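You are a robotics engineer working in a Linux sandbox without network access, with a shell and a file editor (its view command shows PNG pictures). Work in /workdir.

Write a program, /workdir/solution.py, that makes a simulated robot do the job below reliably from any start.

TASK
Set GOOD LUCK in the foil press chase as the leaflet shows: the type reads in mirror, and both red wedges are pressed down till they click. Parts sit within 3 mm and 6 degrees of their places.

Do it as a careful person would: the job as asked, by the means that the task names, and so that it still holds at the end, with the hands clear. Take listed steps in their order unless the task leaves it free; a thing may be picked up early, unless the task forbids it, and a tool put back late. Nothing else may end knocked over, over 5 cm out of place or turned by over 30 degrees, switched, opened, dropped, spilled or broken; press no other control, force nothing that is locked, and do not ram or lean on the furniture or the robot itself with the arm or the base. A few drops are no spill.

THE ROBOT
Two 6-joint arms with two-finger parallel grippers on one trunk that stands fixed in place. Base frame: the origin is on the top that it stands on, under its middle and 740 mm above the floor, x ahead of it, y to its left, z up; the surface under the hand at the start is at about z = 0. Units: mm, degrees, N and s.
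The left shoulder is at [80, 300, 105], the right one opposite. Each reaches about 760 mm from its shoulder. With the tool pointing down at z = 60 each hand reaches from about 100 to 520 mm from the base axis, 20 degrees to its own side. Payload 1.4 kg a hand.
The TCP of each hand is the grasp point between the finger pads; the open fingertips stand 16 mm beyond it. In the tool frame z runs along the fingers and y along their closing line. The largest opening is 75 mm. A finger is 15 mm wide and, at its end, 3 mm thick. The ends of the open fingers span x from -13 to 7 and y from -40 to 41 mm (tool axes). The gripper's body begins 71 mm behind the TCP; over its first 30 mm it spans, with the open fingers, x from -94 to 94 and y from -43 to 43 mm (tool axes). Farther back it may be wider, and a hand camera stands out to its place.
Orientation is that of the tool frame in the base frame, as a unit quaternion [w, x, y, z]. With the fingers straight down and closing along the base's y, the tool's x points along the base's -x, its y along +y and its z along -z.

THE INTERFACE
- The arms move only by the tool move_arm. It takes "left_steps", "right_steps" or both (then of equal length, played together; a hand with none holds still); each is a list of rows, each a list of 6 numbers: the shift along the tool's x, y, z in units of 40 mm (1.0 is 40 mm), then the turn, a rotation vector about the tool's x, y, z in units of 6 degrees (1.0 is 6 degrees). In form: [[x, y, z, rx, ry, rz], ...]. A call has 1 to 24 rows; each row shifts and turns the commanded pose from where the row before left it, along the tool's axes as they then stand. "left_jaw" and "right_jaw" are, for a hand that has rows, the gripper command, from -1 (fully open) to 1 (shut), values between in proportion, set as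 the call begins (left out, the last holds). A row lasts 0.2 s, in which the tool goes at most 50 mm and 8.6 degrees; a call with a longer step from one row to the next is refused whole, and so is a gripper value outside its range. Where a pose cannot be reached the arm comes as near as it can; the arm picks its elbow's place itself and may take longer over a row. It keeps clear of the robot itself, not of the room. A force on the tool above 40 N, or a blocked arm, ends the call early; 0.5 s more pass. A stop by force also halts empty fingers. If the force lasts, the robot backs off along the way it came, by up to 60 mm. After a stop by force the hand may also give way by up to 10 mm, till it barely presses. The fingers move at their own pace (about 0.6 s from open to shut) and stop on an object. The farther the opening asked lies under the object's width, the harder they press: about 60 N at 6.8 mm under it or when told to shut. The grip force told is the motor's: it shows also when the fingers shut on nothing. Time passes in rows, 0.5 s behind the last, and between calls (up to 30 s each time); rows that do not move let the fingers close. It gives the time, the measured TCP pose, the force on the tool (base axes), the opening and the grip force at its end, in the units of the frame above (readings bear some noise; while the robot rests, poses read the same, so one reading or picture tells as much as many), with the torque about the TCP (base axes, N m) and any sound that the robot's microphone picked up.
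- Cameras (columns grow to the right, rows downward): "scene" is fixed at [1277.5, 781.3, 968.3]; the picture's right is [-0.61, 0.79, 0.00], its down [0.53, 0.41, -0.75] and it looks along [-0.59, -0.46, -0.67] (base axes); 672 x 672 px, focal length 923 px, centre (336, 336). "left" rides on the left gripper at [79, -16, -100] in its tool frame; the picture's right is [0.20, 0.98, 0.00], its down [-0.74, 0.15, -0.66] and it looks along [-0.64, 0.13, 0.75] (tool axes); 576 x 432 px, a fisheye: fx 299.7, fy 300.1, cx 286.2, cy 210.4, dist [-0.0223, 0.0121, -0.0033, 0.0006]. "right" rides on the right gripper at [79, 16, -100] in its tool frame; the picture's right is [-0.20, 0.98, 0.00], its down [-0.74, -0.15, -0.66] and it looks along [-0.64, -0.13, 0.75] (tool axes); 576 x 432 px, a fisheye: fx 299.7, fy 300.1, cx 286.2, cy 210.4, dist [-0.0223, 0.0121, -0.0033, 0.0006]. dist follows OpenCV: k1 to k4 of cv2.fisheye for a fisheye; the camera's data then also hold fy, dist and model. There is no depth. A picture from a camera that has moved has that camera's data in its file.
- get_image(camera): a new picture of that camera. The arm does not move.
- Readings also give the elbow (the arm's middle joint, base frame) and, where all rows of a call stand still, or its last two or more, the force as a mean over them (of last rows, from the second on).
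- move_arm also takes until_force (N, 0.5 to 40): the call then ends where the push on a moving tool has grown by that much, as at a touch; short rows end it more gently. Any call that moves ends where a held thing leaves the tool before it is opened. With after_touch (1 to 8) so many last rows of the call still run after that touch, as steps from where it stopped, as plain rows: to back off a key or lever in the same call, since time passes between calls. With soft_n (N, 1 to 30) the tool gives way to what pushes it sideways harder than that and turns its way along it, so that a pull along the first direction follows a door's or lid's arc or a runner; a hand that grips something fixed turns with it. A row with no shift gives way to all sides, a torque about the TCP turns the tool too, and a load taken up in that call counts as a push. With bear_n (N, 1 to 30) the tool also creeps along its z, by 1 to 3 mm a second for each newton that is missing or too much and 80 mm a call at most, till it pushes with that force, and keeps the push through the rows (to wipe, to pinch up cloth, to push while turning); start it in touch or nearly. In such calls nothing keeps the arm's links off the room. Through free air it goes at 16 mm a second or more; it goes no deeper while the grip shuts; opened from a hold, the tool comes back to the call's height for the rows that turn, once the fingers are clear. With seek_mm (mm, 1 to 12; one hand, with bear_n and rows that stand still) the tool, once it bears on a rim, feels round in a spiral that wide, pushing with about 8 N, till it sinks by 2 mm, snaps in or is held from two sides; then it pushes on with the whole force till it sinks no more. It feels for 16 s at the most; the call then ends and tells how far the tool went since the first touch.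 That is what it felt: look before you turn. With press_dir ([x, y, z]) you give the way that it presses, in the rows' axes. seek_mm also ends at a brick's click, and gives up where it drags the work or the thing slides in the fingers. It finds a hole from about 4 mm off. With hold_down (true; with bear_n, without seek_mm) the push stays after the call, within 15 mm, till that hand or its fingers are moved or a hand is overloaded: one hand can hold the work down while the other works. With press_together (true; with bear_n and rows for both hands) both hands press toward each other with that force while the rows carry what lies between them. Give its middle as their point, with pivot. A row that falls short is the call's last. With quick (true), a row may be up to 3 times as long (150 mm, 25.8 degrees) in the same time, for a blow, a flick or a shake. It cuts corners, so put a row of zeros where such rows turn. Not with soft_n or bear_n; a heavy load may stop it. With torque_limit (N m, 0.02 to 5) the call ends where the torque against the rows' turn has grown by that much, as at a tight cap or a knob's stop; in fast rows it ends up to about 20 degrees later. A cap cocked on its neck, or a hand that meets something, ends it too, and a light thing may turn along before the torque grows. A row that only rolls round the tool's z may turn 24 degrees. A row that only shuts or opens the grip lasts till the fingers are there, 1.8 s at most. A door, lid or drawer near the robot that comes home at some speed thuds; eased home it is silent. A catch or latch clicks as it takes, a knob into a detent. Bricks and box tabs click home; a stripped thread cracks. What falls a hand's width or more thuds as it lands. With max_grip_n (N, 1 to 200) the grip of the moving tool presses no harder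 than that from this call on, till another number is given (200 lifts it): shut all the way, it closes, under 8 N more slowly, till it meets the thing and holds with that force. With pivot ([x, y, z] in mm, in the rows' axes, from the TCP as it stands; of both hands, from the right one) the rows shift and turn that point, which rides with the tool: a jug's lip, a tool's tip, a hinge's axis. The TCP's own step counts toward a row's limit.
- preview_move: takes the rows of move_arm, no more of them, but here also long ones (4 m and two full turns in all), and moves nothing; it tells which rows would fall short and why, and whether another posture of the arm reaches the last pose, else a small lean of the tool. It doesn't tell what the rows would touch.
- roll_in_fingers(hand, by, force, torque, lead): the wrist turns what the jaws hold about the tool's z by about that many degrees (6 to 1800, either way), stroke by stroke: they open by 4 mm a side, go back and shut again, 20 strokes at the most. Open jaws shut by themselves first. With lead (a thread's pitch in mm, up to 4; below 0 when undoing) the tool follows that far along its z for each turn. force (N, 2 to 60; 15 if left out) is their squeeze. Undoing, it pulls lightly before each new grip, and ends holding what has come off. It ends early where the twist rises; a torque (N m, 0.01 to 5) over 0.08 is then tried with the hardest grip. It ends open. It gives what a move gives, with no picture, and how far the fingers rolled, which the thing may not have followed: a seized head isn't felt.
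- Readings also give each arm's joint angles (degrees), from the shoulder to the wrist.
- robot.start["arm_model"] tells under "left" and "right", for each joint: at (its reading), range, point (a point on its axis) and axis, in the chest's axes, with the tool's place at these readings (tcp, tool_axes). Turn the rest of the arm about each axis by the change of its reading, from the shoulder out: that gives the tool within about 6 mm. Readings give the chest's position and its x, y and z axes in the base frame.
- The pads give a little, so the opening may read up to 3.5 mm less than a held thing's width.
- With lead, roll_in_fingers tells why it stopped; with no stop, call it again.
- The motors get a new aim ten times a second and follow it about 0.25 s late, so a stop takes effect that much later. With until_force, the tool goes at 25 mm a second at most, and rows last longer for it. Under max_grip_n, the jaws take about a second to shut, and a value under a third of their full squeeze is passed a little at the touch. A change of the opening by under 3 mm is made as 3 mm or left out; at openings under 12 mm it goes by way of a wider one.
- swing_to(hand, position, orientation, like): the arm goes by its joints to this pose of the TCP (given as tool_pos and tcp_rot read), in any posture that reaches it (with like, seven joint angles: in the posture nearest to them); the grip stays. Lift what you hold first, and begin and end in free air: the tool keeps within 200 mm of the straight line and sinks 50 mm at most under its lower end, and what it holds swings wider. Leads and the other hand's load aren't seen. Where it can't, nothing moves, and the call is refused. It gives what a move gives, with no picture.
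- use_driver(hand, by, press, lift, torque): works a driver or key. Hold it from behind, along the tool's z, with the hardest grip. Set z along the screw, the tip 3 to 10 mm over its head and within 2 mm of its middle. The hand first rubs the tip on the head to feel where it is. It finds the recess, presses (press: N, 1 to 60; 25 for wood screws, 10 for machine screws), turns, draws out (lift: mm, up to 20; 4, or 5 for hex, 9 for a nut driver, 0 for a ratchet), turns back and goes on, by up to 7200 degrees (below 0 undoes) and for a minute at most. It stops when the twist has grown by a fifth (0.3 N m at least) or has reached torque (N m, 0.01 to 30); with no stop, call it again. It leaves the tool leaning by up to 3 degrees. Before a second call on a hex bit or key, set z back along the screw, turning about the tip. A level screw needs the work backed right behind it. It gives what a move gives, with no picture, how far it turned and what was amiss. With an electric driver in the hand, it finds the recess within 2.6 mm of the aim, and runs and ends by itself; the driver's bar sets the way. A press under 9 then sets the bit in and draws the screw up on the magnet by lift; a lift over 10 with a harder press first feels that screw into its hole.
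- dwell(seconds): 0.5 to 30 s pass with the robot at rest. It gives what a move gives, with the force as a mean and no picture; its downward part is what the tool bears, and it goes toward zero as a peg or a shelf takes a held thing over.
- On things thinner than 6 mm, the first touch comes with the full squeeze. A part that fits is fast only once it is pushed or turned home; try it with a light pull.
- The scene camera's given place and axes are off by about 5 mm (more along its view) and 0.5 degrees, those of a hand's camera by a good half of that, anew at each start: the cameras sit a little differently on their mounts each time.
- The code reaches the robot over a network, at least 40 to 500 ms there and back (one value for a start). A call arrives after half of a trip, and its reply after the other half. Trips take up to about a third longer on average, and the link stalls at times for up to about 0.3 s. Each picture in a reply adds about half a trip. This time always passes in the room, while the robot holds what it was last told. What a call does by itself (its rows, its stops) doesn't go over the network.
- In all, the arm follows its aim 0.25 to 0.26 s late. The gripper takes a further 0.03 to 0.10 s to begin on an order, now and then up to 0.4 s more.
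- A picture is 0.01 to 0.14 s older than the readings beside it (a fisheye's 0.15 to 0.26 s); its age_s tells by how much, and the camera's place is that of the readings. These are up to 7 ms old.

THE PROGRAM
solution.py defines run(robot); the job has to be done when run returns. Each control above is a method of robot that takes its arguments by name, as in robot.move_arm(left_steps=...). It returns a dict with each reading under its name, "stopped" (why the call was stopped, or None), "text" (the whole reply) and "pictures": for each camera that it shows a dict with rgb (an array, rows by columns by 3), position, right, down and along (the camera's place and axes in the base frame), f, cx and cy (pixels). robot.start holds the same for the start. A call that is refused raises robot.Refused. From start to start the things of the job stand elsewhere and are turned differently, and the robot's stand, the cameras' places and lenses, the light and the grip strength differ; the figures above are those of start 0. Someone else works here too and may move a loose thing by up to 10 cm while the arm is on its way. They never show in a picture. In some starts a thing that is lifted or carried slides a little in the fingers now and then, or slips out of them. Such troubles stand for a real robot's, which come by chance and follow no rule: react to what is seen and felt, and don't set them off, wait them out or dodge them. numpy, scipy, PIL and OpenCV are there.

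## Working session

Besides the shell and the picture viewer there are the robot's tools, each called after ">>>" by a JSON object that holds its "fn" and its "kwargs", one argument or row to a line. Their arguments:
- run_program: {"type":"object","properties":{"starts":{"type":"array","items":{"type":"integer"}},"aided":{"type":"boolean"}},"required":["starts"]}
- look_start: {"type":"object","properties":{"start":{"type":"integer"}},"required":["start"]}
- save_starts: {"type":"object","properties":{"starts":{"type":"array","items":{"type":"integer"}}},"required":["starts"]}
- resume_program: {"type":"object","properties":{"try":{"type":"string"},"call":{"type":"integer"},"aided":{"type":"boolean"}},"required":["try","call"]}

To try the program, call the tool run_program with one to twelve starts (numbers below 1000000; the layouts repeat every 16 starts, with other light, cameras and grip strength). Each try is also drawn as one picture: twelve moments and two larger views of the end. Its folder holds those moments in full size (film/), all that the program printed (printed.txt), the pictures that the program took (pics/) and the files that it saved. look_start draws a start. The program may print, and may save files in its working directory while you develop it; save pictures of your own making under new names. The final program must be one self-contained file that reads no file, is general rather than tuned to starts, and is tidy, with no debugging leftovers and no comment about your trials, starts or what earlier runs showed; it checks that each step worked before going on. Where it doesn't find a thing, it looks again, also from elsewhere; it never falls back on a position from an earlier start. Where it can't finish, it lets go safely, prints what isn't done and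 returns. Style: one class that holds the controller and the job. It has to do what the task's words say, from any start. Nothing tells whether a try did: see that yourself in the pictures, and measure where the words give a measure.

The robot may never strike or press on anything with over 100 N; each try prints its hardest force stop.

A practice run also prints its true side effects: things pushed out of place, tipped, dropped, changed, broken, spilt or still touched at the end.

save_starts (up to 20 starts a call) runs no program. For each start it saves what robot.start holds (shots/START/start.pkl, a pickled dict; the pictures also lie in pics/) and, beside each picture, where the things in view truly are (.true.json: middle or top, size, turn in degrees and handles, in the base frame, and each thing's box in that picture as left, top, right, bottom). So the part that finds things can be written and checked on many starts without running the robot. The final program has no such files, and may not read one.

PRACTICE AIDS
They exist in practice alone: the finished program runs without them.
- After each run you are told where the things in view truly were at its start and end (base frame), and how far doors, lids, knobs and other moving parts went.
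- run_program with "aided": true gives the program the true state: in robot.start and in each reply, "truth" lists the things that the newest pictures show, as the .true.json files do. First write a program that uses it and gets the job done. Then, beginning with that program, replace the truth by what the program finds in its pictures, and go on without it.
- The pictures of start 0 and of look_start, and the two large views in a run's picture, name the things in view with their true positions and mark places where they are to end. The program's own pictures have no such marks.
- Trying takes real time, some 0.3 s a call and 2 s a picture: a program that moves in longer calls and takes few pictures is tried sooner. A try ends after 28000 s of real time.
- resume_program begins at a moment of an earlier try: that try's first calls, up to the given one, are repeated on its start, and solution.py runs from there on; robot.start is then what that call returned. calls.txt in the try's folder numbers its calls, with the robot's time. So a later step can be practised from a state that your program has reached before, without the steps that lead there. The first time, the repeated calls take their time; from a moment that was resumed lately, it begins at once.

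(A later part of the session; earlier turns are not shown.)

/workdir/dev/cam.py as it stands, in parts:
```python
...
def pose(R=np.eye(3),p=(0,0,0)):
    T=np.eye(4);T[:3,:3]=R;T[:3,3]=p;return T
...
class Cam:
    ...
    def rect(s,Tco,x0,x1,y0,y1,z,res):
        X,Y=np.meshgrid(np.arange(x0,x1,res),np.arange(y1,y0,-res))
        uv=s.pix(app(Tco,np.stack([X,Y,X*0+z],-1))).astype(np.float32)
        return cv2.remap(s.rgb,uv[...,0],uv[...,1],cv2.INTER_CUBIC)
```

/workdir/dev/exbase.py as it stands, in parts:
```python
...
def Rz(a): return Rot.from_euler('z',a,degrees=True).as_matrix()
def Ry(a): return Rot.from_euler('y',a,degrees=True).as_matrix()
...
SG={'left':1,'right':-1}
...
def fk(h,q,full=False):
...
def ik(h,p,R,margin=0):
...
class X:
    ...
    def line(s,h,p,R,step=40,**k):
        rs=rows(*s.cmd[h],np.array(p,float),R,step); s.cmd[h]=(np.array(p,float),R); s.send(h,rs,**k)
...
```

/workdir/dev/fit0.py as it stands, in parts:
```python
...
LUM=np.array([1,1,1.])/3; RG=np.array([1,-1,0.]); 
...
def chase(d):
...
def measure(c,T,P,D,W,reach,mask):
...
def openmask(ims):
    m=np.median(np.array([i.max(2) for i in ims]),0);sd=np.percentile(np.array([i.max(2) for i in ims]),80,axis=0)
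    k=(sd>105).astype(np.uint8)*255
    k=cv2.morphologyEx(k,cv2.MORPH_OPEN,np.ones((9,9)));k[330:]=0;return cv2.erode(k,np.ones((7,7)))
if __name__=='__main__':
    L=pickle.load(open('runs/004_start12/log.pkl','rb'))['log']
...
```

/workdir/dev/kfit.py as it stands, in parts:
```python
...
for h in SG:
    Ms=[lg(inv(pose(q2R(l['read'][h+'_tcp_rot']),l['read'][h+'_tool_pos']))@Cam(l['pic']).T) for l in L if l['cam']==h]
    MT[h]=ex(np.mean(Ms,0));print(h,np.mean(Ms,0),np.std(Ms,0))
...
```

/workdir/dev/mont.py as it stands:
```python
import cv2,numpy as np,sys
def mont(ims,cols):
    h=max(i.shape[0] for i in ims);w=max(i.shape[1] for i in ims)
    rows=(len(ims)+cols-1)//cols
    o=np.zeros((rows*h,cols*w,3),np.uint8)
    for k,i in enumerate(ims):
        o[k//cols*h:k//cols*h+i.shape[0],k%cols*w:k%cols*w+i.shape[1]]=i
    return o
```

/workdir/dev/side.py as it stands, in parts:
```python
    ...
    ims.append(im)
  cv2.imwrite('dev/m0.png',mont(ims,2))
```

>>> {"fn": "run_program", "kwargs": {
  "starts": [12],
  "aided": true
}}

```text
start 12: the program ran to its end; ended at 272 s after 166 calls; force stops 0; side effects: none; picture: runs/007_start12/film.png
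truly, at the start (base frame, mm): line spacing bar middle [194.0, 108.0, 5.0], turned -89.0 degrees; end spacer middle [258.0, -254.0, 10.0], turned 103.0 degrees; letter g type block middle [123.0, 125.0, 12.0], turned 86.0 degrees; letter o type block middle [380.0, 276.0, 12.0], turned -63.0 degrees; letter o type block middle [336.0, -297.0, 12.0], turned 175.0 degrees; letter d type block middle [226.0, -138.0, 12.0], turned 38.0 degrees; end spacer middle [305.0, 143.0, 10.0], turned 33.0 degrees; letter l type block middle [226.0, -210.0, 12.0], turned -44.0 degrees; letter u type block middle [392.0, -2.0, 12.0], turned -164.0 degrees; letter c type block middle [139.0, 198.0, 12.0], turned -12.0 degrees; letter k type block middle [223.0, 328.0, 12.0], turned -169.0 degrees; locking wedge middle [378.0, -102.0, 7.0], turned 116.0 degrees; locking wedge middle [352.0, -193.0, 7.0], turned 171.0 degrees; letter t type block middle [310.0, -220.0, 12.0], turned -94.0 degrees; letter e type block middle [250.0, 160.0, 12.0], turned -90.0 degrees; leaflet middle [554.0, 3.0, 133.0], turned -83.0 degrees
truly, at the end (base frame, mm): line spacing bar middle [194.0, 108.0, 5.0], turned -89.0 degrees; end spacer middle [258.0, -254.0, 10.0], turned 103.0 degrees; letter g type block middle [74.0, 157.0, 12.0], turned 86.0 degrees; letter o type block middle [380.0, 276.0, 12.0], turned -63.0 degrees; letter o type block middle [336.0, -297.0, 12.0], turned 175.0 degrees; letter d type block middle [226.0, -138.0, 12.0], turned 38.0 degrees; end spacer middle [305.0, 143.0, 10.0], turned 33.0 degrees; letter l type block middle [226.0, -210.0, 12.0], turned -44.0 degrees; letter u type block middle [396.0, -1.0, 12.0], turned -161.0 degrees; letter c type block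 middle [139.0, 198.0, 12.0], turned -12.0 degrees; letter k type block middle [223.0, 328.0, 12.0], turned -169.0 degrees; locking wedge middle [378.0, -102.0, 7.0], turned 116.0 degrees; locking wedge middle [352.0, -193.0, 7.0], turned 171.0 degrees; letter t type block middle [310.0, -220.0, 12.0], turned -94.0 degrees; letter e type block middle [250.0, 160.0, 12.0], turned -90.0 degrees
7, 1.7] 75.0 None 150.2 
go right [ 300. -200.  100.] err [ 0.3 -1.5 -0.4] [-0.   0.2 -0.1] [2.1, 1.1, 0.5] 75.0 None 152.0 
go right [ 241.5 -156.9   49.8] err [-0.7 -0.4  0.6] [-0.2 -0.1  0.4] [0.8, 0.0, 1.6] 75.0 None 155.5 
go right [ 243.5 -120.9   49.8] err [ 0.1 -0.3 -0.2] [ 0.2 -0.1 -0.3] [-0.5, -1.7, -0.5] 75.0 None 159.3 
go right [ 207.5 -122.1   49.8] err [ 1.1 -0.1 -0.2] [ 0.1  0.1 -0.2] [2.4, 3.3, -0.3] 75.0 None 163.1 
go right [ 235.7 -232.4   49.8] err [1.2 0.  0.4] [-0.2 -0.2  0.3] [0.3, -0.5, -0.7] 75.0 None 176.2 
go right [ 247.5 -198.3   49.8] err [0.7 0.3 0.2] [ 0.2 -0.3 -0.4] [-3.7, -1.7, -0.1] 75.0 None 179.7 
go right [ 212.5 -189.6   49.8] err [1.  0.1 0.3] [-0.1  0.2 -0.3] [0.9, 3.4, -0.6] 75.0 None 183.6 
go right [ 261.4 -278.2   49.8] err [-1.1  0.7  0.5] [-0.   0.2  0.3] [1.8, -1.4, -1.5] 75.0 None 196.3 
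go right [ 281.8 -248.5   49.8] err [ 0.1 -0.   1.1] [ 0.1 -0.1 -0.4] [-4.2, -1.4, -1.2] 75.0 None 199.8 
go right [ 250.4 -230.8   49.8] err [ 0.6 -1.4 -0. ] [-0.   0.  -0.5] [1.7, 2.5, 0.2] 75.0 None 203.5 
go right [ 315.4 -243.9   49.8] err [ 0.5 -0.7  0.1] [-0.2 -0.1  0.3] [-1.4, 0.1, -1.1] 75.0 None 210.4 
go right [ 333.3 -212.5   49.8] err [0.5 0.3 0.5] [ 0.3 -0.3 -0.7] [-2.2, 0.2, -0.2] 75.0 None 214.2 
go right [ 300.5 -197.4   49.8] err [ 0.3 -0.1  0.3] [ 0.3  0.4 -0.3] [2.5, 0.8, 0.0] 75.0 None 218.0 
go right [ 334.1 -321.4   49.8] err [-0.6  1.2 -1.1] [-0.3  0.3  0.3] [-1.5, 1.8, 0.1] 75.0 None 225.3 
go right [ 360.5 -296.7   49.8] err [ 0.   0.1 -0.1] [ 0.1 -0.2 -0.5] [-5.8, -0.1, -0.8] 75.0 None 229.1 
go right [ 333.6 -272.7   49.8] err [-0.8  0.4 -0.7] [ 0.1  0.3 -0.2] [1.5, -0.3, -0.4] 75.0 None 232.9 
go right [ 358.4 -216.6   49.8] err [-0.2  0.3  0.4] [ 0.  -0.1  0.2] [-2.6, -0.4, -0.4] 75.0 None 240.2 
go right [ 374.7 -184.7   61.5] err [-1.1 -0.5 -1.6] [-0.   0.7 -0.5] [0.7, 0.8, -0.4] 75.0 None 244.2 
go right [ 341.6 -170.9   49.8] err [0.6 0.3 1.4] [ 0.7 -0.3 -0.4] [0.9, 0.4, 0.1] 75.0 None 248.2 
go right [ 389.1 -123.8   49.8] err [-0.4  0.5  0.7] [-0.3 -0.4  0.4] [-1.7, 0.0, -1.4] 75.0 None 255.9 
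go right [363.3 -82.4  49.8] err [-0.   0.5  0.5] [ 0.1 -0.1 -0.4] [3.0, 4.3, 0.8] 75.0 None 263.6 
go right [381.4 -77.8  49.8] err [-1.2  0.8  1.5] [ 0.2 -0.4  0.1] [1.5, 0.2, -0.2] 75.0 None 266.0 
go right [ 300. -200.  100.] err [ 1.   1.1 -0.5] [-0.2 -0.   0.2] [4.6, 1.7, 0.6] 75.0 None 269.3 
go right [ 250. -430.  110.] err [ 0.   0.7 -0.3] [-0.2 -0.2  0.2] [3.6, -0.9, 1.3] 75.0 None 272.3
```

```bash
cd /workdir; cat > dev/parts.py <<'E'
from fit0 import *
from scipy.spatial import ConvexHull
MT={'left':ex([78.76,-16.54,-99.96,-34.28,-27.98,74.74]),'right':ex([79.33,16.49,-99.04,-29.46,-36.21,96.85])}
W={'left':[-0.96,-0.14,1.4,1.9,2.83,3.96,0.73,-0.17,-3.84,0.19,0.08,-0.09],'right':[1.43,-0.19,1.02,-0.87,1.67,2.23,1.25,6.18,1.71,0.13,0.05,0.06]}
def camT(l):
    h=l['cam'];T=Cam(l['pic']).T@inv(MT[h]);q=ik(h,T[:3,3],T[:3,:3],-10);p,R=fk(h,q+W[h][:6]);return pose(R,p)@MT[h]@ex(W[h][6:])
def truthT(t):
    T=pose(Rz(t['yaw']),t['centre'][:2]+[0]);return T
L=pickle.load(open('runs/007_start12/log.pkl','rb'))['log']
if __name__=='__main__':
  ims=[]
  for i,l in enumerate(L):
    c=Cam(l['pic']);Tc=camT(l)
    ts=[t for t in l['truth'] if t['name']==l['tag']]
    if not ts: continue
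    t=min(ts,key=lambda t:np.linalg.norm(np.array(t['centre'])-l['read'][l['cam']+'_tool_pos']))
    im=c.rect(inv(Tc)@truthT(t),-20,20,-20,20,t['foot_top_z'][1],.22)[:,:,::-1].copy()
    cv2.putText(im,str(i),(3,14),0,.5,(0,255,255));ims.append(im)
  cv2.imwrite('dev/m0.png',mont(ims,9))
E
python3 dev/parts.py
```

```text
(no output)
```

View /workdir/dev/m0.png

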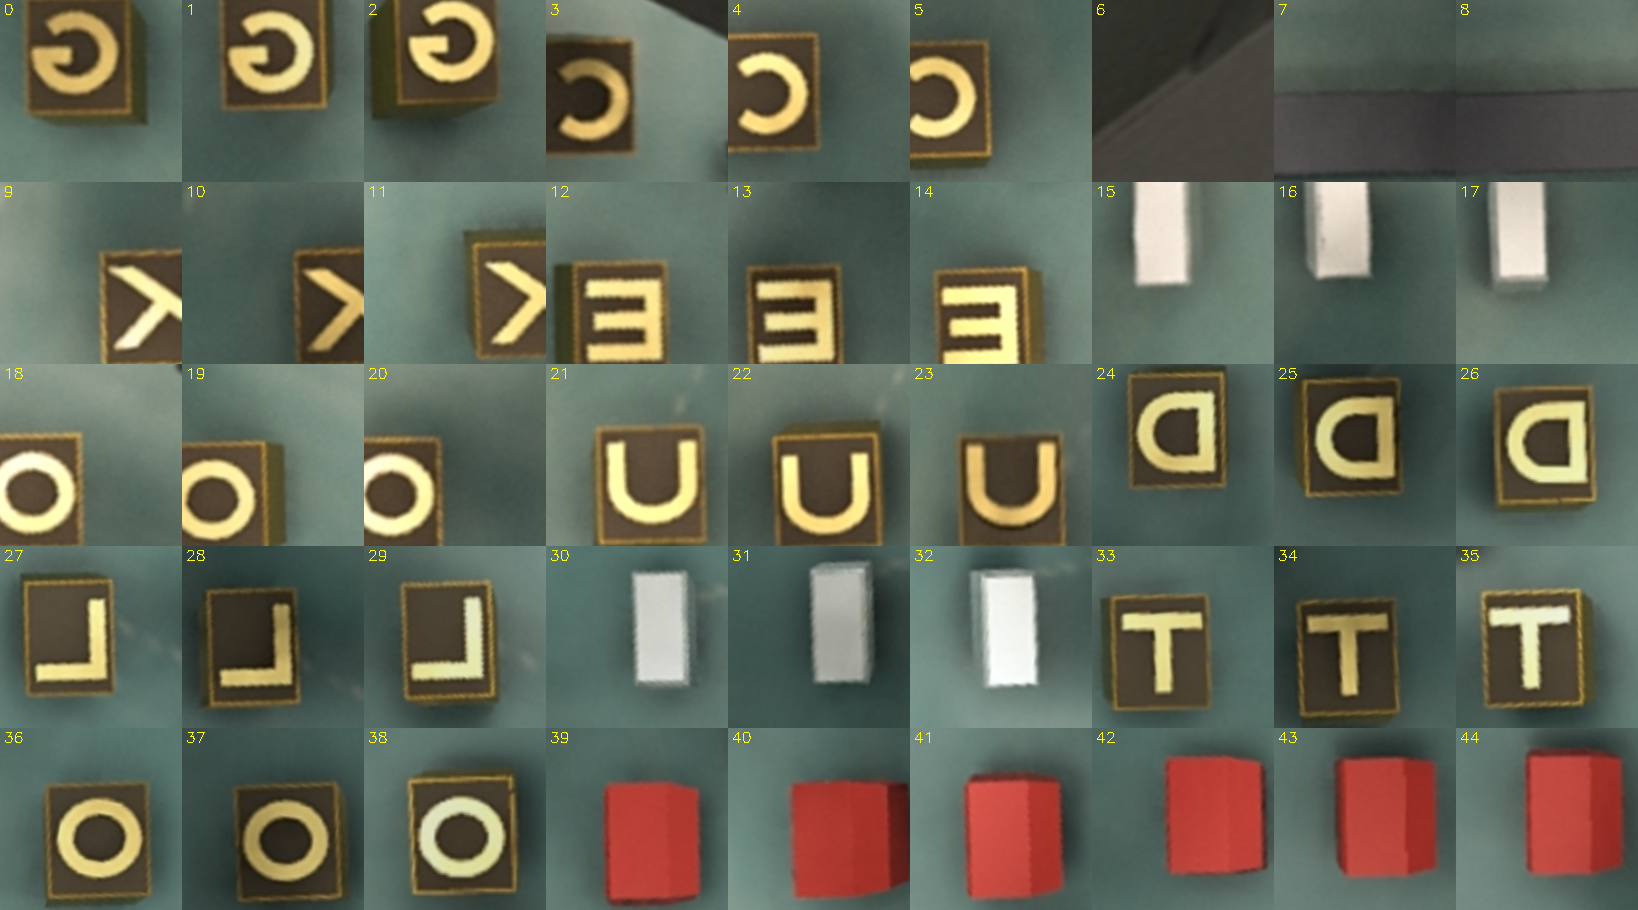

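```bash
cd /workdir; cat > dev/parts2.py <<'E'
from parts import *
import fit0
def prism(prof,ly,ly2=None):
    # prof: ccw (x,z) list ; returns vertices, faces
    n=len(prof);V=np.array([(x,s*(ly2 if (ly2 and z<.01) else ly)/2,z) for s in (-1,1) for x,z in prof],float)
    F=[list(range(n)),list(range(2*n-1,n-1,-1))]+[[i,i+n,(i+1)%n+n,(i+1)%n] for i in range(n)]
    return V,F
def shape(kind,d):
    if kind=='wedge': w,l,h,f,t,l2=d;return prism([(-f/2,0),(f/2,0),(w/2,t),(w/2,h),(-w/2,h),(-w/2,t)],l,l2)
    w,l,h=d;return prism([(-w/2,0),(w/2,0),(w/2,h),(-w/2,h)],l)
def samp(V,F,n=9):
    N=[np.cross(V[f[1]]-V[f[0]],V[f[-1]]-V[f[0]]) for f in F];N=[a/np.linalg.norm(a) for a in N]
    E={}
    for k,f in enumerate(F):
        for a,b in zip(f,f[1:]+f[:1]): E[a,b]=k
    P=[];D=[];A=[];B=[]
    for (a,b),k in E.items():
        if a<b:
            t=.12+.76*(np.arange(n)+.5)/n;P.append(V[a]+t[:,None]*(V[b]-V[a]));D+=[(V[b]-V[a])/np.linalg.norm(V[b]-V[a])]*n;A+=[N[k]]*n;B+=[N[E[b,a]]]*n
    return np.vstack(P),np.array(D),np.array(A),np.array(B)
L4=pickle.load(open('runs/004_start12/log.pkl','rb'))['log']
M={h:openmask([l['pic']['rgb'] for l in L4 if l['cam']==h and l['tag']=='chase']) for h in SG}
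for m in M.values(): m[:150]=255*(np.hypot(*np.meshgrid(np.arange(576)-286,np.arange(150)-210))<305);m[:3]=0
CH={'letter':np.array([.7,0,-.7]),'wedge':np.array([.7,-.7,0]),'spacer':LUM,'bar':np.array([.5,-1,0])}
def obs(c,T,kind,d,reach,mask,Tw):
    P,D,A,B=samp(*shape(kind,d));v=inv(T)[:3,3]-P;v/=np.linalg.norm(v,axis=1)[:,None]
    a=(A*v).sum(1);b=(B*v).sum(1);sil=((a>0)!=(b>0))&(np.maximum(a,b)>.15)
    D=D*np.where(a>0,1,-1)[:,None];W=np.tile(CH[kind],(len(P),1));use=sil
    up=Tw[2,:3]
    if kind=='spacer':
        top=(A@up>.9)|(B@up>.9);D=samp(*shape(kind,d))[1]*np.where(A@up>.9,1,-1)[:,None];use=top
    if kind=='wedge':
        inner=(a>.15)&(b>.15);W[inner]=np.array([1,0,0.]);D[inner]*=np.where((A@up>B@up)[inner],1,-1)[:,None];use=sil|inner
    idx=np.where(use)[0];ok,uv,n,_=measure(c,T,P[idx],D[idx],-W[idx],reach,mask);return idx[ok],uv[ok],n[ok]
KIND=lambda n:'letter' if 'letter' in n else n.split()[-1]
if __name__=='__main__':
  out=[]
  for name in sorted({l['tag'] for l in L}):
    kind=KIND(name);vs=[]
    for i,l in enumerate(L):
        if l['tag']!=name or i==6: continue
        t=min([t for t in l['truth'] if t['name']==name],key=lambda t:np.linalg.norm(np.array(t['centre'])-l['read'][l['cam']+'_tool_pos']))
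        d={'letter':t['size'][:2]+[21],'wedge':[14,25,21,9,7,25]}.get(kind,t['size']);Tw=truthT(t)
        if kind=='wedge': Tw=Tw@pose(Ry(-90),[10.5,0,7])
        c=Cam(l['pic']);Tc=camT(l);off=np.array([-11,3,0] if l['cam']=='left' else [-2,5,0])
        best=None
        for dx in (-5,0,5):
          for dy in (-5,0,5):
            T=inv(Tc)@pose(p=off+[dx,dy,0])@Tw
            for reach in (10,7,4,2):
                idx,uv,n=obs(c,T,kind,d,reach,M[l['cam']],Tw)
                if len(idx)<8: break
                P=samp(*shape(kind,d))[0][idx];G=pose(Tw[:3,:3].T)
                f=lambda v:np.r_[((c.pix(app(T@G@ex(v)@inv(G),P))-uv)*n).sum(1),v[2]*.3,v[3:5]*2]
                r=least_squares(f,np.zeros(6),loss='cauchy',f_scale=reach/5);T=T@G@ex(r.x)@inv(G)
            else:
                sc=(abs(r.fun)<.5).sum()
                if best is None or sc>best[0]: best=(sc,T)
        vs.append([i,c,best[1],Tw,Tc,l['cam']])
    d=np.array(d,float);d0=d.copy();nd=len(d)
    for it in range(3):
        O=[obs(c,T,kind,d,2,M[h],Tw) for i,c,T,Tw,Tc,h in vs]
        def f(v):
            P=samp(*shape(kind,v[:nd]))[0];r=[]
            for j,((i,c,T,Tw,Tc,h),(idx,uv,n)) in enumerate(zip(vs,O)):
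                T2=T@ex(v[nd+6*j:][:6]);e=lg(Tc@T2@inv(Tw));zz=(Tc@T2)[2,3]-Tw[2,3]
                r+=[((c.pix(app(T2,P[idx]))-uv)*n).sum(1),[zz*.1,e[3]*.3,e[4]*.3]]
            return np.concatenate(r+[[(v[1]-d0[1])*20]])
        r=least_squares(f,np.r_[d,np.zeros(6*len(vs))],loss='cauchy',f_scale=.4);d=r.x[:nd]
        for j,v in enumerate(vs): v[2]=v[2]@ex(r.x[nd+6*j:][:6])
    print(name,d,np.median(abs(r.fun)).round(2),[round((v[4]@v[2])[2,3]-v[3][2,3],1) for v in vs])
    out.append((name,d,[(v[0],v[2],v[3]) for v in vs]))
  pickle.dump(out,open('dev/parts007.pkl','wb'))
E
time python3 dev/parts2.py | sed 's/np.float64//g'
```

```text
end spacer [10.1  25.   32.18] 0.07 [(-0.0), (-1.2), (0.0), (-22.3), (0.0), (2.4)]
letter c type block [30.98 25.   24.26] 0.0 [(-0.0), (-0.0), (-0.0)]
letter d type block [ 3175.01    25.   -1062.32] 0.02 [(-0.0), (-0.0), (0.0)]
letter e type block [15.3  25.   16.19] 0.08 [(-46.6), (-12.2), (0.0)]
letter g type block [26.37 25.   20.57] 0.05 [(-31.5), (0.0), (6.3)]
letter k type block [ 0.66 25.    5.79] 0.02 [(0.0), (0.2), (-2.5)]
letter l type block [ 55.62  25.   -85.31] 0.0 [(-0.0), (0.0), (0.0)]
letter o type block [20.34 25.    5.63] 0.06 [(3.0), (3.0), (0.0), (0.0), (-0.0), (-0.0)]
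letter t type block [ 2.27 25.    2.16] 0.02 [(-0.0), (0.0), (0.0)]Traceback (most recent call last):
  File "/workdir/dev/parts2.py", line 59, in <module>
    vs.append([i,c,best[1],Tw,Tc,l['cam']])
                   ~~~~^^^
TypeError: 'NoneType' object is not subscriptable

real	0m52.963s
user	0m52.743s
sys	0m0.212s
```

```bash
cd /workdir; sed -i 's/D\[idx\],-W\[idx\]/D[idx],W[idx]/' dev/parts2.py; time python3 dev/parts2.py | sed 's/np.float64//g'
```

```text
end spacer [12.17 25.   13.67] 0.07 [(-3.8), (2.5), (4.2), (-2.9), (3.9), (-2.8)]
letter c type block [22.71 25.   23.72] 0.07 [(-10.3), (-21.9), (-2.1)]
letter d type block [ 107.43   25.   -191.11] 0.04 [(-0.0), (0.0), (-0.0)]
letter e type block [18.65 25.   23.97] 0.08 [(-20.9), (-1.4), (2.4)]
letter g type block [21.87 25.   21.  ] 0.09 [(6.5), (-0.0), (2.7)]
letter k type block [ 9.28 25.   13.79] 0.06 [(0.0), (-0.9), (0.7)]
letter l type block [ 1.72 25.   24.04] 0.05 [(-0.0), (-0.0), (-0.0)]
letter o type block [21.13 25.   23.53] 0.05 [(-20.8), (1.5), (0.0), (-0.0), (-0.0), (0.0)]
letter t type block [22.87 25.   12.17] 0.06 [(-10.0), (6.6), (-4.3)]
letter u type block [24.92 25.   24.19] 0.08 [(-17.0), (-19.2), (-8.2)]
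line spacing bar [127.19  18.    11.11] 0.05 [(-0.0), (0.0)]
locking wedge [13.05 25.   20.36  8.75  6.87 22.79] 0.13 [(3.7), (2.8), (4.4), (1.0), (5.4), (5.4)]
real	0m21.915s
user	0m25.142s
sys	0m0.110s
```

```bash
cd /workdir; cat > dev/dbg.py <<'E'
from parts2 import *
ims=[]
for i in (0,4,21,24,27,31,40,43):
    l=L[i];name=l['tag'];kind=KIND(name)
    t=min([t for t in l['truth'] if t['name']==name],key=lambda t:np.linalg.norm(np.array(t['centre'])-l['read'][l['cam']+'_tool_pos']))
    d={'letter':t['size'][:2]+[21],'wedge':[14,25,21,9,7,25]}.get(kind,t['size']);Tw=truthT(t)
    if kind=='wedge': Tw=Tw@pose(Ry(-90),[10.5,0,7])
    c=Cam(l['pic']);Tc=camT(l);off=np.array([-11,3,0] if l['cam']=='left' else [-2,5,0]);T=inv(Tc)@pose(p=off)@Tw
    idx,uv,n=obs(c,T,kind,d,10,M[l['cam']],Tw);P=samp(*shape(kind,d))[0]
    u=c.pix(app(T,P));o=(u.mean(0)-50).astype(int);o=np.maximum(o,0)
    im=cv2.resize(np.where(M[l['cam']][...,None]>0,c.rgb,c.rgb//2)[o[1]:o[1]+100,o[0]:o[0]+100,::-1],None,fx=4,fy=4)
    for a in u: cv2.circle(im,tuple(((a-o+.5)*4).astype(int)),1,(255,255,255),-1)
    for a,b in zip(u[idx],uv): cv2.line(im,tuple(((a-o+.5)*4).astype(int)),tuple(((b-o+.5)*4).astype(int)),(0,255,255))
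    ims.append(im)
cv2.imwrite('dev/m0.png',mont(ims,4))
E
python3 dev/dbg.py
```

```text
(no output)
```

View /workdir/dev/m0.png

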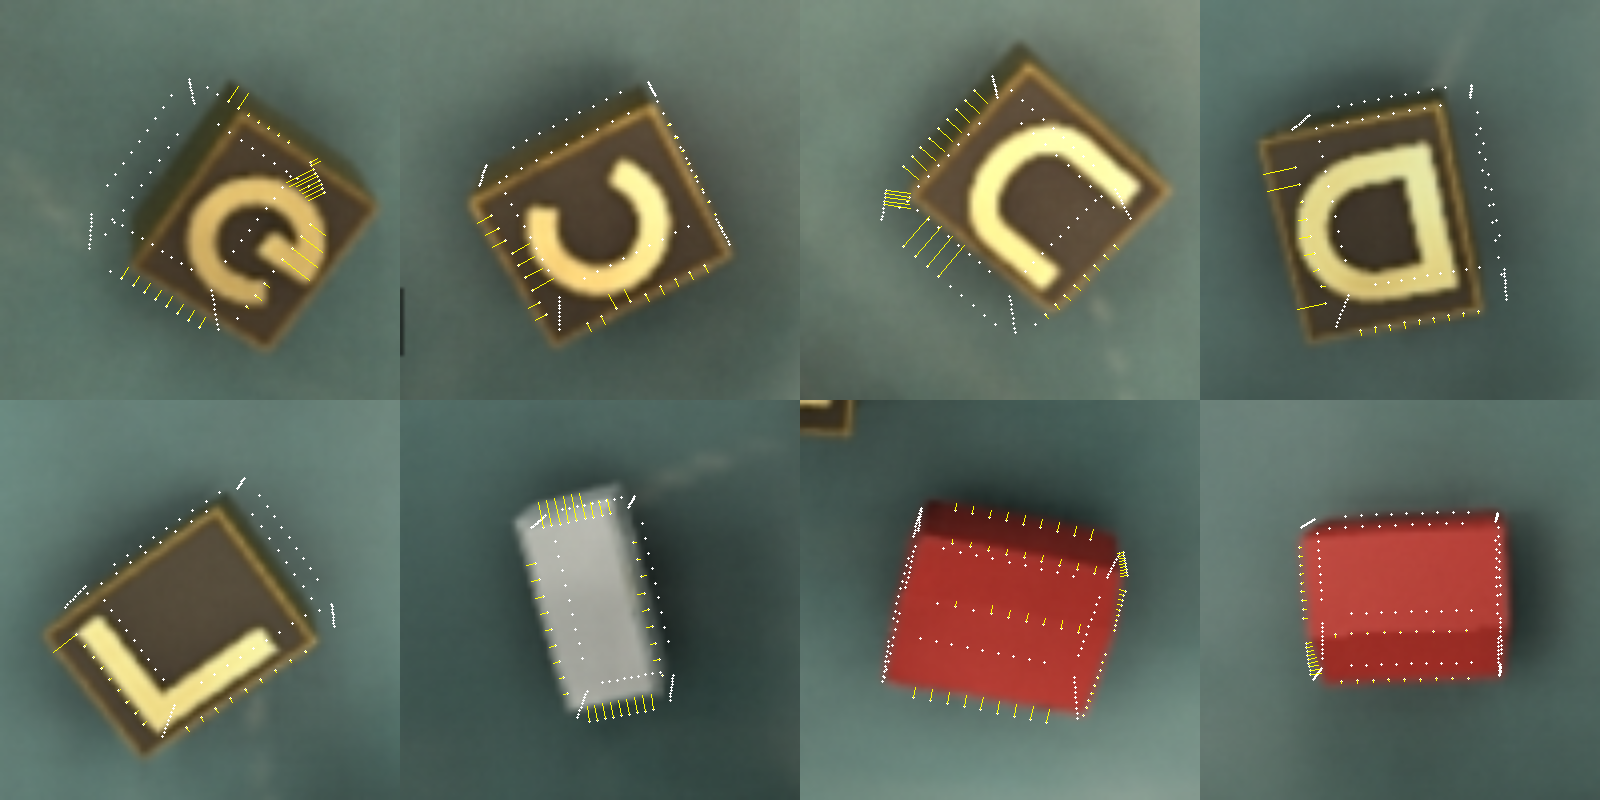

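```bash
cd /workdir; mkdir -p src; cat > src/a_geom.py <<'E'
"""Sets GOOD LUCK in the foil press chase.

Lengths are in mm and angles in degrees; a pose is a 4 x 4 matrix. The chase's frame lies on the
table under its middle, x towards the spacers' end and y away from the label. A part's frame lies
in the middle of its foot, with the axes that it has when it sits in the chase.
"""
from types import SimpleNamespace as Record

import cv2
import numpy as np
from scipy.spatial import ConvexHull
from scipy.spatial.transform import Rotation

# ---------------------------------------------------------------- poses

X, Y, Z = np.eye(3)


def shift(x=0.0, y=0.0, z=0.0):
    pose = np.eye(4)
    pose[:3, 3] = x, y, z
    return pose


def twist(vector):
    """The pose of a shift (first three numbers) and a rotation vector (last three)."""
    pose = shift(*vector[:3])
    pose[:3, :3] = cv2.Rodrigues(np.radians(np.asarray(vector[3:], float)))[0]
    return pose


def untwist(pose):
    return np.r_[pose[:3, 3], Rotation.from_matrix(pose[:3, :3]).as_rotvec(degrees=True)]


def turn(axis, angle):
    return twist(np.r_[0, 0, 0, axis * angle])


def invert(pose):
    back = np.eye(4)
    back[:3, :3] = pose[:3, :3].T
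    back[:3, 3] = -pose[:3, :3].T @ pose[:3, 3]
    return back


def carry(pose, points):
    return np.asarray(points, float) @ pose[:3, :3].T + pose[:3, 3]


def about(point, pose):
    """The motion `pose`, made about `point` instead of the origin."""
    return shift(*point) @ pose @ shift(*-np.asarray(point, float))


def unit(vectors):
    return vectors / (np.linalg.norm(vectors, axis=-1, keepdims=True) + 1e-12)


def heading(vector):
    return np.degrees(np.arctan2(vector[1], vector[0]))


def gap(first, second):
    """Distance and angle between two poses."""
    step = untwist(invert(first) @ second)
    return np.linalg.norm(step[:3]), np.linalg.norm(step[3:])


def slopes(function, at, step=1e-3):
    """Value and Jacobian of a function."""
    value = function(at)
    return value, np.stack([(function(at + step * way) - value) / step for way in np.eye(len(at))], -1)

E
cat > src/c_shapes.py <<'E'

# ---------------------------------------------------------------- shapes

# Colour channels; an edge is brighter in its channel on its left.
LIGHT = np.array([1, 1, 1]) / 3
WARM = np.array([0.7, 0, -0.7])
RED = np.array([0.7, -0.7, 0])
NONE = np.zeros(3)

RIM, FLOOR = 16.0, 6.0                   # heights of the chase's top and of its pocket's floor
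OUTER, POCKET, NOTCH = (82.8, 54.25), (58.5, 35.16), (64.9, 9.2)     # half sizes
ROW = 22.1                               # a row's distance from the chase's middle
DEPTH = 25.0                             # of every part, across its row
BODY, FACE = 21.3, 23.0                  # heights of a type block's shoulder and of its letter
STROKE = 3.4


def arc(x, y, half_width, half_height, start, end):
    angles = np.radians(np.linspace(start, end, int(abs(end - start) / 15) + 1))
    return list(np.c_[x + half_width * np.cos(angles), y + half_height * np.sin(angles)])


# Each type block's width, and the middle lines of its mirrored letter.
TYPE = {
    "G": (22.0, [arc(0, 0, 7.6, 7.2, 130, -180), [(-9.2, -0.5), (-0.8, -0.5)]]),
    "O": (23.0, [arc(0, 0, 7.6, 7.2, 0, 360)]),
    "D": (21.0, [[(8.3, 7.1)] + arc(0.6, 0, 7.2, 7.1, 90, 270) + [(8.3, -7.1)], [(6.6, 8.8), (6.6, -8.8)]]),
    "L": (20.0, [[(6, 8.8), (6, -8.8)], [(7.7, -7.1), (-7.7, -7.1)]]),
    "U": (23.0, [[(-7.8, 8.8)] + arc(0, -1, 7.8, 6.2, 180, 360) + [(7.8, 8.8)]]),
    "C": (22.0, [arc(-0.6, 0, 7.8, 7.2, 135, -135)]),
    "K": (24.0, [[(7.5, 8.8), (7.5, -8.8)], [(7.5, -2.5), (-8.3, 8)], [(1.5, 1.5), (-8.3, -8)]]),
    "E": (20.0, [[(6.2, 8.8), (6.2, -8.8)], [(7.9, 7.1), (-7.9, 7.1)], [(7.9, 0), (-6, 0)],
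                 [(7.9, -7.1), (-7.9, -7.1)]]),
    "T": (22.0, [[(-8.7, 7.1), (8.7, 7.1)], [(0, 8.8), (0, -8.8)]]),
}


def edge(start, end, left, right, outline=NONE, crease=NONE, spacing=2.5, margin=1.2):
    """Samples of an edge. Each row: point, direction, the normals of the faces to its left and
    right, and the channel in which it shows with one of them in sight and with both."""
    start, end = np.array(start, float), np.array(end, float)
    length = np.linalg.norm(end - start)
    count = max(1, round((length - 2 * margin) / spacing))
    way = (end - start) / length
    spots = margin + (np.arange(count) + 0.5) / count * (length - 2 * margin)
    return [(start + spot * way, way, left, right, outline, crease) for spot in spots]


def ring(corners):
    return zip(corners, list(corners[1:]) + [corners[0]])


def rectangle(left, right, near, far, z):
    return [(left, near, z), (right, near, z), (right, far, z), (left, far, z)]


def decal(corners, channel):
    return [row for start, end in ring(corners) for row in edge(start, end, Z, Z, crease=channel)]


def solid(corners):
    """A convex body: its corners, and the planes that bound it."""
    corners = np.array(corners, float)
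    return Record(corners=corners, planes=np.unique(ConvexHull(corners).equations.round(6), axis=0))


def box(left, right, near, far, bottom, top):
    return solid(rectangle(left, right, near, far, bottom) + rectangle(left, right, near, far, top))


def part_shape(profile, depth, outline, crease=NONE, extra=(), **traits):
    """A prism along y, from its anticlockwise profile in x and z."""
    near = np.array([(x, -depth / 2, z) for x, z in profile], float)
    far = near + depth * Y
    sides = [np.cross(Y, unit(end - start)) for start, end in ring(near)]
    rows = list(extra)
    for i, side in enumerate(sides):
        j = (i + 1) % len(sides)
        rows += edge(near[i], near[j], -Y, side, outline, crease)
        rows += edge(far[j], far[i], Y, side, outline, crease)
        rows += edge(near[i], far[i], side, sides[i - 1], outline, crease)
    size = np.ptp(np.r_[near, far], axis=0)
    return Record(edges=np.array(rows, float), solids=[solid(np.r_[near, far])], size=size,
                  middle=size[2] / 2 * Z, **traits)


def upright(width, height):
    return [(-width / 2, 0), (width / 2, 0), (width / 2, height), (-width / 2, height)]


def stroke_distance(points, strokes):
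    """How far points lie from the middle lines of a letter; the lines end square."""
    nearest = np.full(len(points), np.inf)
    for stroke in strokes:
        for start, end in zip(np.array(stroke[:-1]), np.array(stroke[1:])):
            way, length = unit(end - start), np.linalg.norm(end - start)
            along = (points - start) @ way
            across = np.abs((points - start) @ [-way[1], way[0]])
            nearest = np.minimum(nearest, np.where(np.abs(along - length / 2) < length / 2 + 0.3, across, np.inf))
    return nearest


def letter_edges(strokes):
    rows = []
    for stroke in strokes:
        line = [np.r_[point, FACE] for point in stroke]
        for run in (line, line[::-1]):
            for start, end in zip(run, run[1:]):
                out = np.cross(unit(end - start), Z) * STROKE / 2
                rows += edge(start + out, end + out, Z, Z, crease=LIGHT, spacing=2, margin=0)
            rows += edge(end + out, end - out, Z, Z, crease=LIGHT)
    rows = np.array(rows, float)
    beside = rows[:, 0] + 0.8 * np.cross(rows[:, 1], Z)
    return rows[stroke_distance(beside[:, :2], strokes) > STROKE / 2 + 0.4]


def chase_shape():
    (ox, oy), (px, py), (nx, ny) = OUTER, POCKET, NOTCH
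    half = [(px, -py), (px, -ny), (nx, -ny), (nx, ny), (px, ny), (px, py)]
    pocket = [(x, y, RIM) for x, y in half + [(-x, -y) for x, y in half]][::-1]
    rows = decal(rectangle(-35.2, 35.2, -50.2, -38.9, RIM + 0.2), LIGHT)
    for y in (ROW, -ROW):
        rows += decal([(-74.2, y - 6.15, RIM + 0.2), (-63, y, RIM + 0.2), (-74.2, y + 6.15, RIM + 0.2)], RED)
    for corners, outline in ((rectangle(-ox, ox, -oy, oy, RIM), RED), (pocket, LIGHT)):
        for start, end in ring(np.array(corners)):
            rows += edge(start, end, Z, np.cross(unit(end - start), Z), outline, LIGHT, spacing=3)
    solids = [box(-ox, ox, -oy, oy, 0, FLOOR)]
    for side in (1, -1):
        solids += [box(-ox, ox, side * py, side * oy, 0, RIM), box(side * nx, side * ox, -oy, oy, 0, RIM),
                   box(side * px, side * ox, ny, oy, 0, RIM), box(side * px, side * ox, -ny, -oy, 0, RIM),
                   box(side * ox, side * 106, -12, 12, 0, 7)]
    return Record(edges=np.array(rows, float), solids=solids, middle=RIM * Z, kind="chase")


# A finger's outline in its own camera: tool x, distance from the pad, tool z.
FINGER = np.array([(6.1, 21.46, -45), (6.07, 7.54, -11.62), (6.02, 2.81, 15.26), (6.02, -0.1, 15.26),
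                   (-7.55, -0.1, 15.26), (-49.9, 2.02, -35)])
TIP = 15.3                               # the fingertips' distance beyond the TCP


def fingers_shape(opening):
    rows, solids = [], []
    for side in (1, -1):
        place = lambda points: (np.array(points, float) + [0, opening / 2, 0]) * [1, side, 1]
        line = place(FINGER)[::side]
        for start, end in zip(line, line[1:]):
            rows += edge(start, end, X, X, crease=-LIGHT, margin=min(3, np.linalg.norm(end - start) / 8))
        solids.append(solid(place(list(FINGER[1:5]) + [(6, 1.2, -11.6), (-31, 1.2, -11.6), (-31, 7.5, -11.6),
                                                       (-7.5, 2.8, TIP)])))
        solids.append(solid(place([FINGER[1], (6, 1.2, -11.6), (-31, 1.2, -11.6), (-31, 7.5, -11.6)]
                                  + [(x, y, z) for x, z in ((7, -46), (7, -60), (-70, -46), (-70, -60))
                                     for y in (2, 23)])))
    solids.append(box(-105, 9, -48, 48, -110, -54))
    return Record(edges=np.array(rows, float), solids=solids, middle=TIP * Z, kind="fingers")


CHASE = chase_shape()
SHAPES = {name: part_shape(upright(width, BODY), DEPTH, WARM, extra=letter_edges(strokes), kind="type")
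          for name, (width, strokes) in TYPE.items()}
SHAPES["block"] = part_shape(upright(22, BODY), DEPTH, WARM, kind="type")
SHAPES["spacer"] = part_shape(upright(12, 19), DEPTH, LIGHT, kind="spacer")
SHAPES["bar"] = part_shape(upright(129, 10), 18, -LIGHT, kind="bar")
SHAPES["wedge"] = part_shape([(-4.4, 0), (4.4, 0), (7, 7), (7, 21), (-7, 21), (-7, 7)], DEPTH, RED, X, kind="wedge")

E
cat > src/d_vision.py <<'E'

# ---------------------------------------------------------------- pictures


def make_view(picture):
    """A picture with its lens, and the camera's pose as it was read."""
    pose = shift(*picture["position"])
    pose[:3, :3] = Rotation.from_matrix(np.c_[picture["right"], picture["down"], picture["along"]]).as_matrix()
    view = Record(image=picture["rgb"].astype(np.float32), pose=pose, bend=picture.get("dist"), blockers=[],
                  focal=np.array([picture["f"], picture.get("fy", picture["f"])]),
                  centre=np.array([picture["cx"], picture["cy"]]) - 0.5)
    view.clear = np.zeros(view.image.shape[:2], np.uint8)
    view.clear[2:-2, 2:-2] = 1
    if view.bend is not None:
        rows, columns = np.indices(view.clear.shape)
        view.clear[np.hypot(columns - view.centre[0], rows - view.centre[1]) > 1.02 * view.focal[0]] = 0
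    return view


def project(view, points):
    """The pixels of points that are given in the camera's frame."""
    if view.bend is None:
        return points[..., :2] / np.maximum(points[..., 2:], 1) * view.focal + view.centre
    radius = np.hypot(points[..., 0], points[..., 1]) + 1e-9
    angle = np.arctan2(radius, points[..., 2])
    bent = angle * np.polyval(np.r_[view.bend[::-1], 1], np.minimum(angle, 1.5) ** 2)
    return points[..., :2] * (bent / radius)[..., None] * view.focal + view.centre


def sight_lines(view, pixels):
    """The directions, in the camera's frame, in which pixels look."""
    flat = (np.asarray(pixels, float) - view.centre) / view.focal
    if view.bend is None:
        return unit(np.concatenate([flat, np.ones_like(flat[..., :1])], -1))
    bent = angle = np.linalg.norm(flat, axis=-1, keepdims=True)
    for _ in range(4):
        angle = bent / np.polyval(np.r_[view.bend[::-1], 1], angle ** 2)
    return np.concatenate([unit(flat) * np.sin(angle), np.cos(angle)], -1)


def pixels_of(view, pose, points):
    return project(view, carry(invert(view.pose) @ pose, points))


def ground_point(view, pixel, height):
    way = view.pose[:3, :3] @ sight_lines(view, pixel)
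    return view.pose[:3, 3] + way * (height - view.pose[2, 3]) / min(way[2], -1e-3)


def sample(image, pixels, mode=cv2.INTER_CUBIC):
    grid = pixels.reshape(len(pixels), -1, 2).astype(np.float32)
    return cv2.remap(image, grid, None, mode).reshape(pixels.shape[:-1] + image.shape[2:])


def silhouette(view, pose, solids, grow=0):
    """The mask of the pixels that solids cover."""
    mask = np.zeros(view.clear.shape, np.uint8)
    shares = np.linspace(0, 1, 7)[:, None, None, None]
    for body in solids:
        points = (shares * body.corners[:, None] + (1 - shares) * body.corners).reshape(-1, 3)
        points = carry(invert(view.pose) @ pose, points)
        pixels = project(view, points[points[:, 2] > 1]).clip(-3000, 3000)
        if len(pixels) > 2:
            cv2.fillConvexPoly(mask, cv2.convexHull(pixels.round().astype(np.int32)), 1)
    return cv2.dilate(mask, np.ones((2 * grow + 1,) * 2, np.uint8))


def is_hidden(eye, points, solids, margin):
    """Whether the lines from the eye to the points pass through solids grown by the margin."""
    hidden = np.zeros(len(points), bool)
    for body in solids:
        room = margin - body.planes[:, 3] - body.planes[:, :3] @ eye
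        rate = (points - eye) @ body.planes[:, :3].T + 1e-9
        enter = np.where(rate < 0, room / rate, 0).max(1)
        hidden |= np.maximum(enter, 0) < np.minimum(np.where(rate > 0, room / rate, 1).min(1), 1)
    return hidden


def visible_edges(view, shape, pose, others=()):
    """The edge samples that the view shows: points, pixels, normals in the picture, channels."""
    points, ways, left, right, outline, crease = shape.edges.transpose(1, 0, 2)
    eye = carry(invert(pose), view.pose[:3, 3])
    sight = unit(eye - points)
    on_left, on_right = (left * sight).sum(1), (right * sight).sum(1)
    both = np.minimum(on_left, on_right) > 0.1
    single = (np.minimum(on_left, on_right) < 0) & (np.maximum(on_left, on_right) > 0.1)
    channels = crease * both[:, None] + outline * (single * np.sign(on_left))[:, None]
    if shape.kind == "spacer":           # its sides mirror the table: only the upper face stands out
        channels = outline * (1.0 * (left @ pose[2, :3] > 0.7) - (right @ pose[2, :3] > 0.7))[:, None]
    shown = channels.any(1)
    if shape.kind == "chase":
        shown &= ~is_hidden(eye, points, shape.solids, -0.05)
    for other_pose, solids in list(others) + ([] if shape.kind == "fingers" else view.blockers):
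        back = invert(other_pose)
        shown &= ~is_hidden(carry(back, view.pose[:3, 3]), carry(back @ pose, points), solids, 0.7)
    pixels = pixels_of(view, pose, points)
    shown &= sample(view.clear, pixels[None], cv2.INTER_NEAREST)[0] > 0
    along = unit(pixels_of(view, pose, points + 0.3 * ways) - pixels)[shown]
    return Record(points=points[shown], pixels=pixels[shown], normals=along[:, ::-1] * [1, -1],
                  channels=channels[shown], either=(both & (shape.kind == "wedge"))[shown],
                  share=shown.sum() / max(1, channels.any(1).sum()))


def contrast(edges, across):
    """How well colour steps (edge, ..., colour) across the edges agree with their channels."""
    step = np.einsum("e...c,ec->e...", across, edges.channels.astype(np.float32))
    step[edges.either] = np.abs(step[edges.either])
    return step


def search(view, shape, poses, radius, others=(), stride=1):
    """Slides each pose's edges over the picture. Returns (score, pose) pairs, the best first."""
    if not hasattr(view, "slope"):
        smooth = cv2.GaussianBlur(view.image, (0, 0), 1.0)
        view.slope = [cv2.Sobel(smooth, -1, *order) / 4 * view.clear[..., None] for order in ((1, 0), (0, 1))]
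    steps = np.arange(-(radius // stride), radius // stride + 1) * stride
    offsets = np.stack(np.meshgrid(steps, steps), -1).reshape(-1, 2)
    found = []
    for pose in poses:
        edges = visible_edges(view, shape, pose, others)
        if len(edges.points) < 8:
            continue
        spots = edges.pixels[:, None] + offsets
        by_x, by_y = (contrast(edges, sample(slope, spots, cv2.INTER_LINEAR)) for slope in view.slope)
        step = by_x * edges.normals[:, :1] + by_y * edges.normals[:, 1:]
        step[edges.either] = np.abs(step[edges.either])
        scores = (step * np.abs(step) / (by_x ** 2 + by_y ** 2 + 25)).sum(0) / (len(step) + 10)
        middle = carry(pose, shape.middle)
        pixel = pixels_of(view, pose, shape.middle) + offsets[scores.argmax()]
        if shape.kind == "fingers" or view.pose[2, 3] < 60:
            eye = view.pose[:3, 3]
            moved = eye + view.pose[:3, :3] @ sight_lines(view, pixel) * np.linalg.norm(middle - eye)
        else:
            moved = ground_point(view, pixel, middle[2])
        found.append((scores.max(), shift(*moved - middle) @ pose))
    return sorted(found, key=lambda hit: -hit[0])


def find_edges(view, edges, reach):
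    """Looks across each edge sample for its step. Returns the offsets and whether there is one."""
    steps = np.arange(-reach - 1, reach + 1.01, 0.5)
    along = edges.normals[:, ::-1] * [-1, 1]
    spots = (edges.pixels[:, None, None] + edges.normals[:, None, None] * steps[:, None, None]
             + along[:, None, None] * np.array([-1.5, -0.5, 0.5, 1.5])[:, None])
    profile = sample(view.image, spots).mean(2)
    rise = contrast(edges, profile[:, 2:] - profile[:, :-2])
    before, here, after = rise[:, :-2], rise[:, 1:-1], rise[:, 2:]
    worth = here * np.exp(-(steps[2:-2] / reach) ** 2) * (here >= np.maximum(before, after))
    best = np.arange(len(rise)), worth.argmax(1)
    fine = (before - after)[best] / (2 * (before - 2 * here + after)[best] - 1e-9)
    offsets = steps[2:-2][best[1]] + 0.5 * fine.clip(-1, 1)
    inside = sample(view.clear, (edges.pixels + edges.normals * offsets[:, None])[None], cv2.INTER_NEAREST)[0] > 0
    return offsets, (worth.max(1) > 3) & inside


def refine(view, shape, pose, spread, prior=None, axes=np.eye(4), others=(), reaches=(4, 3, 2, 2)):
    """Fits a pose to the picture's edges. It may leave the prior by about `spread`: three shifts
    along the given axes and three turns round them, through the shape's middle."""
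    prior = pose if prior is None else prior
    pivot = shift(*carry(prior, shape.middle) - axes[:3, 3]) @ axes
    back = invert(pivot) @ prior
    state = untwist(invert(pivot) @ pose @ invert(back))
    firmness = np.diag(1 / np.square(spread))
    for reach in reaches:
        edges = visible_edges(view, shape, pose, others)
        if len(edges.points) < 8:
            return None
        offsets, seen = find_edges(view, edges, reach)

        def misses(at):
            return ((pixels_of(view, pivot @ twist(at) @ back, edges.points) - edges.pixels)
                    * edges.normals).sum(1) - offsets

        for _ in range(3):
            miss, jacobian = slopes(misses, state)
            weights = seen / (1 + (miss / (reach / 5)) ** 2) / 0.7 ** 2
            normal = jacobian.T @ (jacobian * weights[:, None]) + firmness
            state = state - np.linalg.solve(normal, jacobian.T @ (weights * miss) + firmness @ state)
        pose = pivot @ twist(state) @ back
    agree = seen & (np.abs(misses(state)) < 0.7)
    return Record(pose=pose, change=state, covariance=np.linalg.inv(normal), quality=agree.mean(),
                  count=agree.sum(), share=edges.share)

E
cat > dev/lib.py <<'E'
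import glob,pickle,json,sys
sys.path.insert(0,'/workdir/dev')
from mont import mont
for _f in sorted(glob.glob('/workdir/src/[a-d]_*.py')): exec(compile(open(_f).read(),_f,'exec'))
np.set_printoptions(precision=2,suppress=True,linewidth=170)
def crop(view,pose,shape,r=50,s=4,draw=True,others=(),txt=None):
    c=pixels_of(view,pose,shape.middle);o=np.round(c-r).astype(int)
    M=np.float32([[s,0,(-o[0]+.5)*s-.5],[0,s,(-o[1]+.5)*s-.5]])
    im=cv2.warpAffine(view.image,M,(int(2*r*s),int(2*r*s)),flags=cv2.INTER_CUBIC).clip(0,255).astype(np.uint8)[:,:,::-1].copy()
    if draw:
        for a in visible_edges(view,shape,pose,others).pixels: cv2.circle(im,tuple(np.round(((a-o+.5)*s-.5)*16).astype(int)),16,(255,255,0),-1,cv2.LINE_AA,4)
    if txt: cv2.putText(im,txt,(3,14),0,.5,(0,255,255))
    return im
def truth_name(t):
    n=t['name'].split();return n[1].upper() if n[0]=='letter' else n[-1]
def truth_pose(t):
    T=shift(*t['centre'][:2])@turn(Z,t['yaw'])
    return T@shift(10.5,0,7)@turn(Y,-90) if truth_name(t)=='wedge' and t['tilt']>45 else T
E
cat > dev/p3.py <<'E'
from lib import *
import parts,time
MT=parts.MT;W=parts.W
out=[];ims=[]
for run in ('007','004'):
  L=pickle.load(open(f'runs/{run}_start12/log.pkl','rb'))['log']
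  for i,l in enumerate(L):
    if l['cam']=='scene' or l['tag'] in('jaw','home'): continue
    h=l['cam'];v=make_view(l['pic']);v.read=v.pose;v.pose=parts.camT(l);v.blockers=[(v.pose@invert(MT[h]@twist(W[h][6:])),fingers_shape(75).solids)]
    for t in l['truth']:
        n=truth_name(t)
        if n=='leaflet': continue
        T=shift(*([-11,3,0] if h=='left' else [-2,5,0]))@truth_pose(t);S=SHAPES[n]
        if np.linalg.norm(T[:3,3]-v.pose[:3,3])>270 or visible_edges(v,S,T).share<.9: continue
        sc,T=search(v,S,[T],22)[0]
        f=refine(v,S,T,[10,10,3,.5,.5,3])
        if f and f.share>.9 and f.quality>.6:
            out.append((run,i,h,n,t,v,f.pose,f.quality,sc))
            if len(ims)<40 and len(out)%5==0: ims.append(crop(v,f.pose,S,40,2.5,txt=f'{n} {f.quality:.2f} {sc:.2f}'))
import collections;print(collections.Counter(o[3] for o in out))
for o in out:
    if hasattr(o[5],'slope'): del o[5].slope
pickle.dump(out,open('dev/obs12.pkl','wb'));cv2.imwrite('dev/m0.png',mont(ims,8))
E
time python3 dev/p3.py
```

```text
Counter({'wedge': 36, 'spacer': 32, 'U': 29, 'E': 18, 'D': 15, 'O': 13, 'L': 13, 'T': 10, 'C': 8, 'bar': 7, 'G': 7, 'K': 7})
real	0m7.829s
user	0m5.983s
sys	0m2.059s
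```

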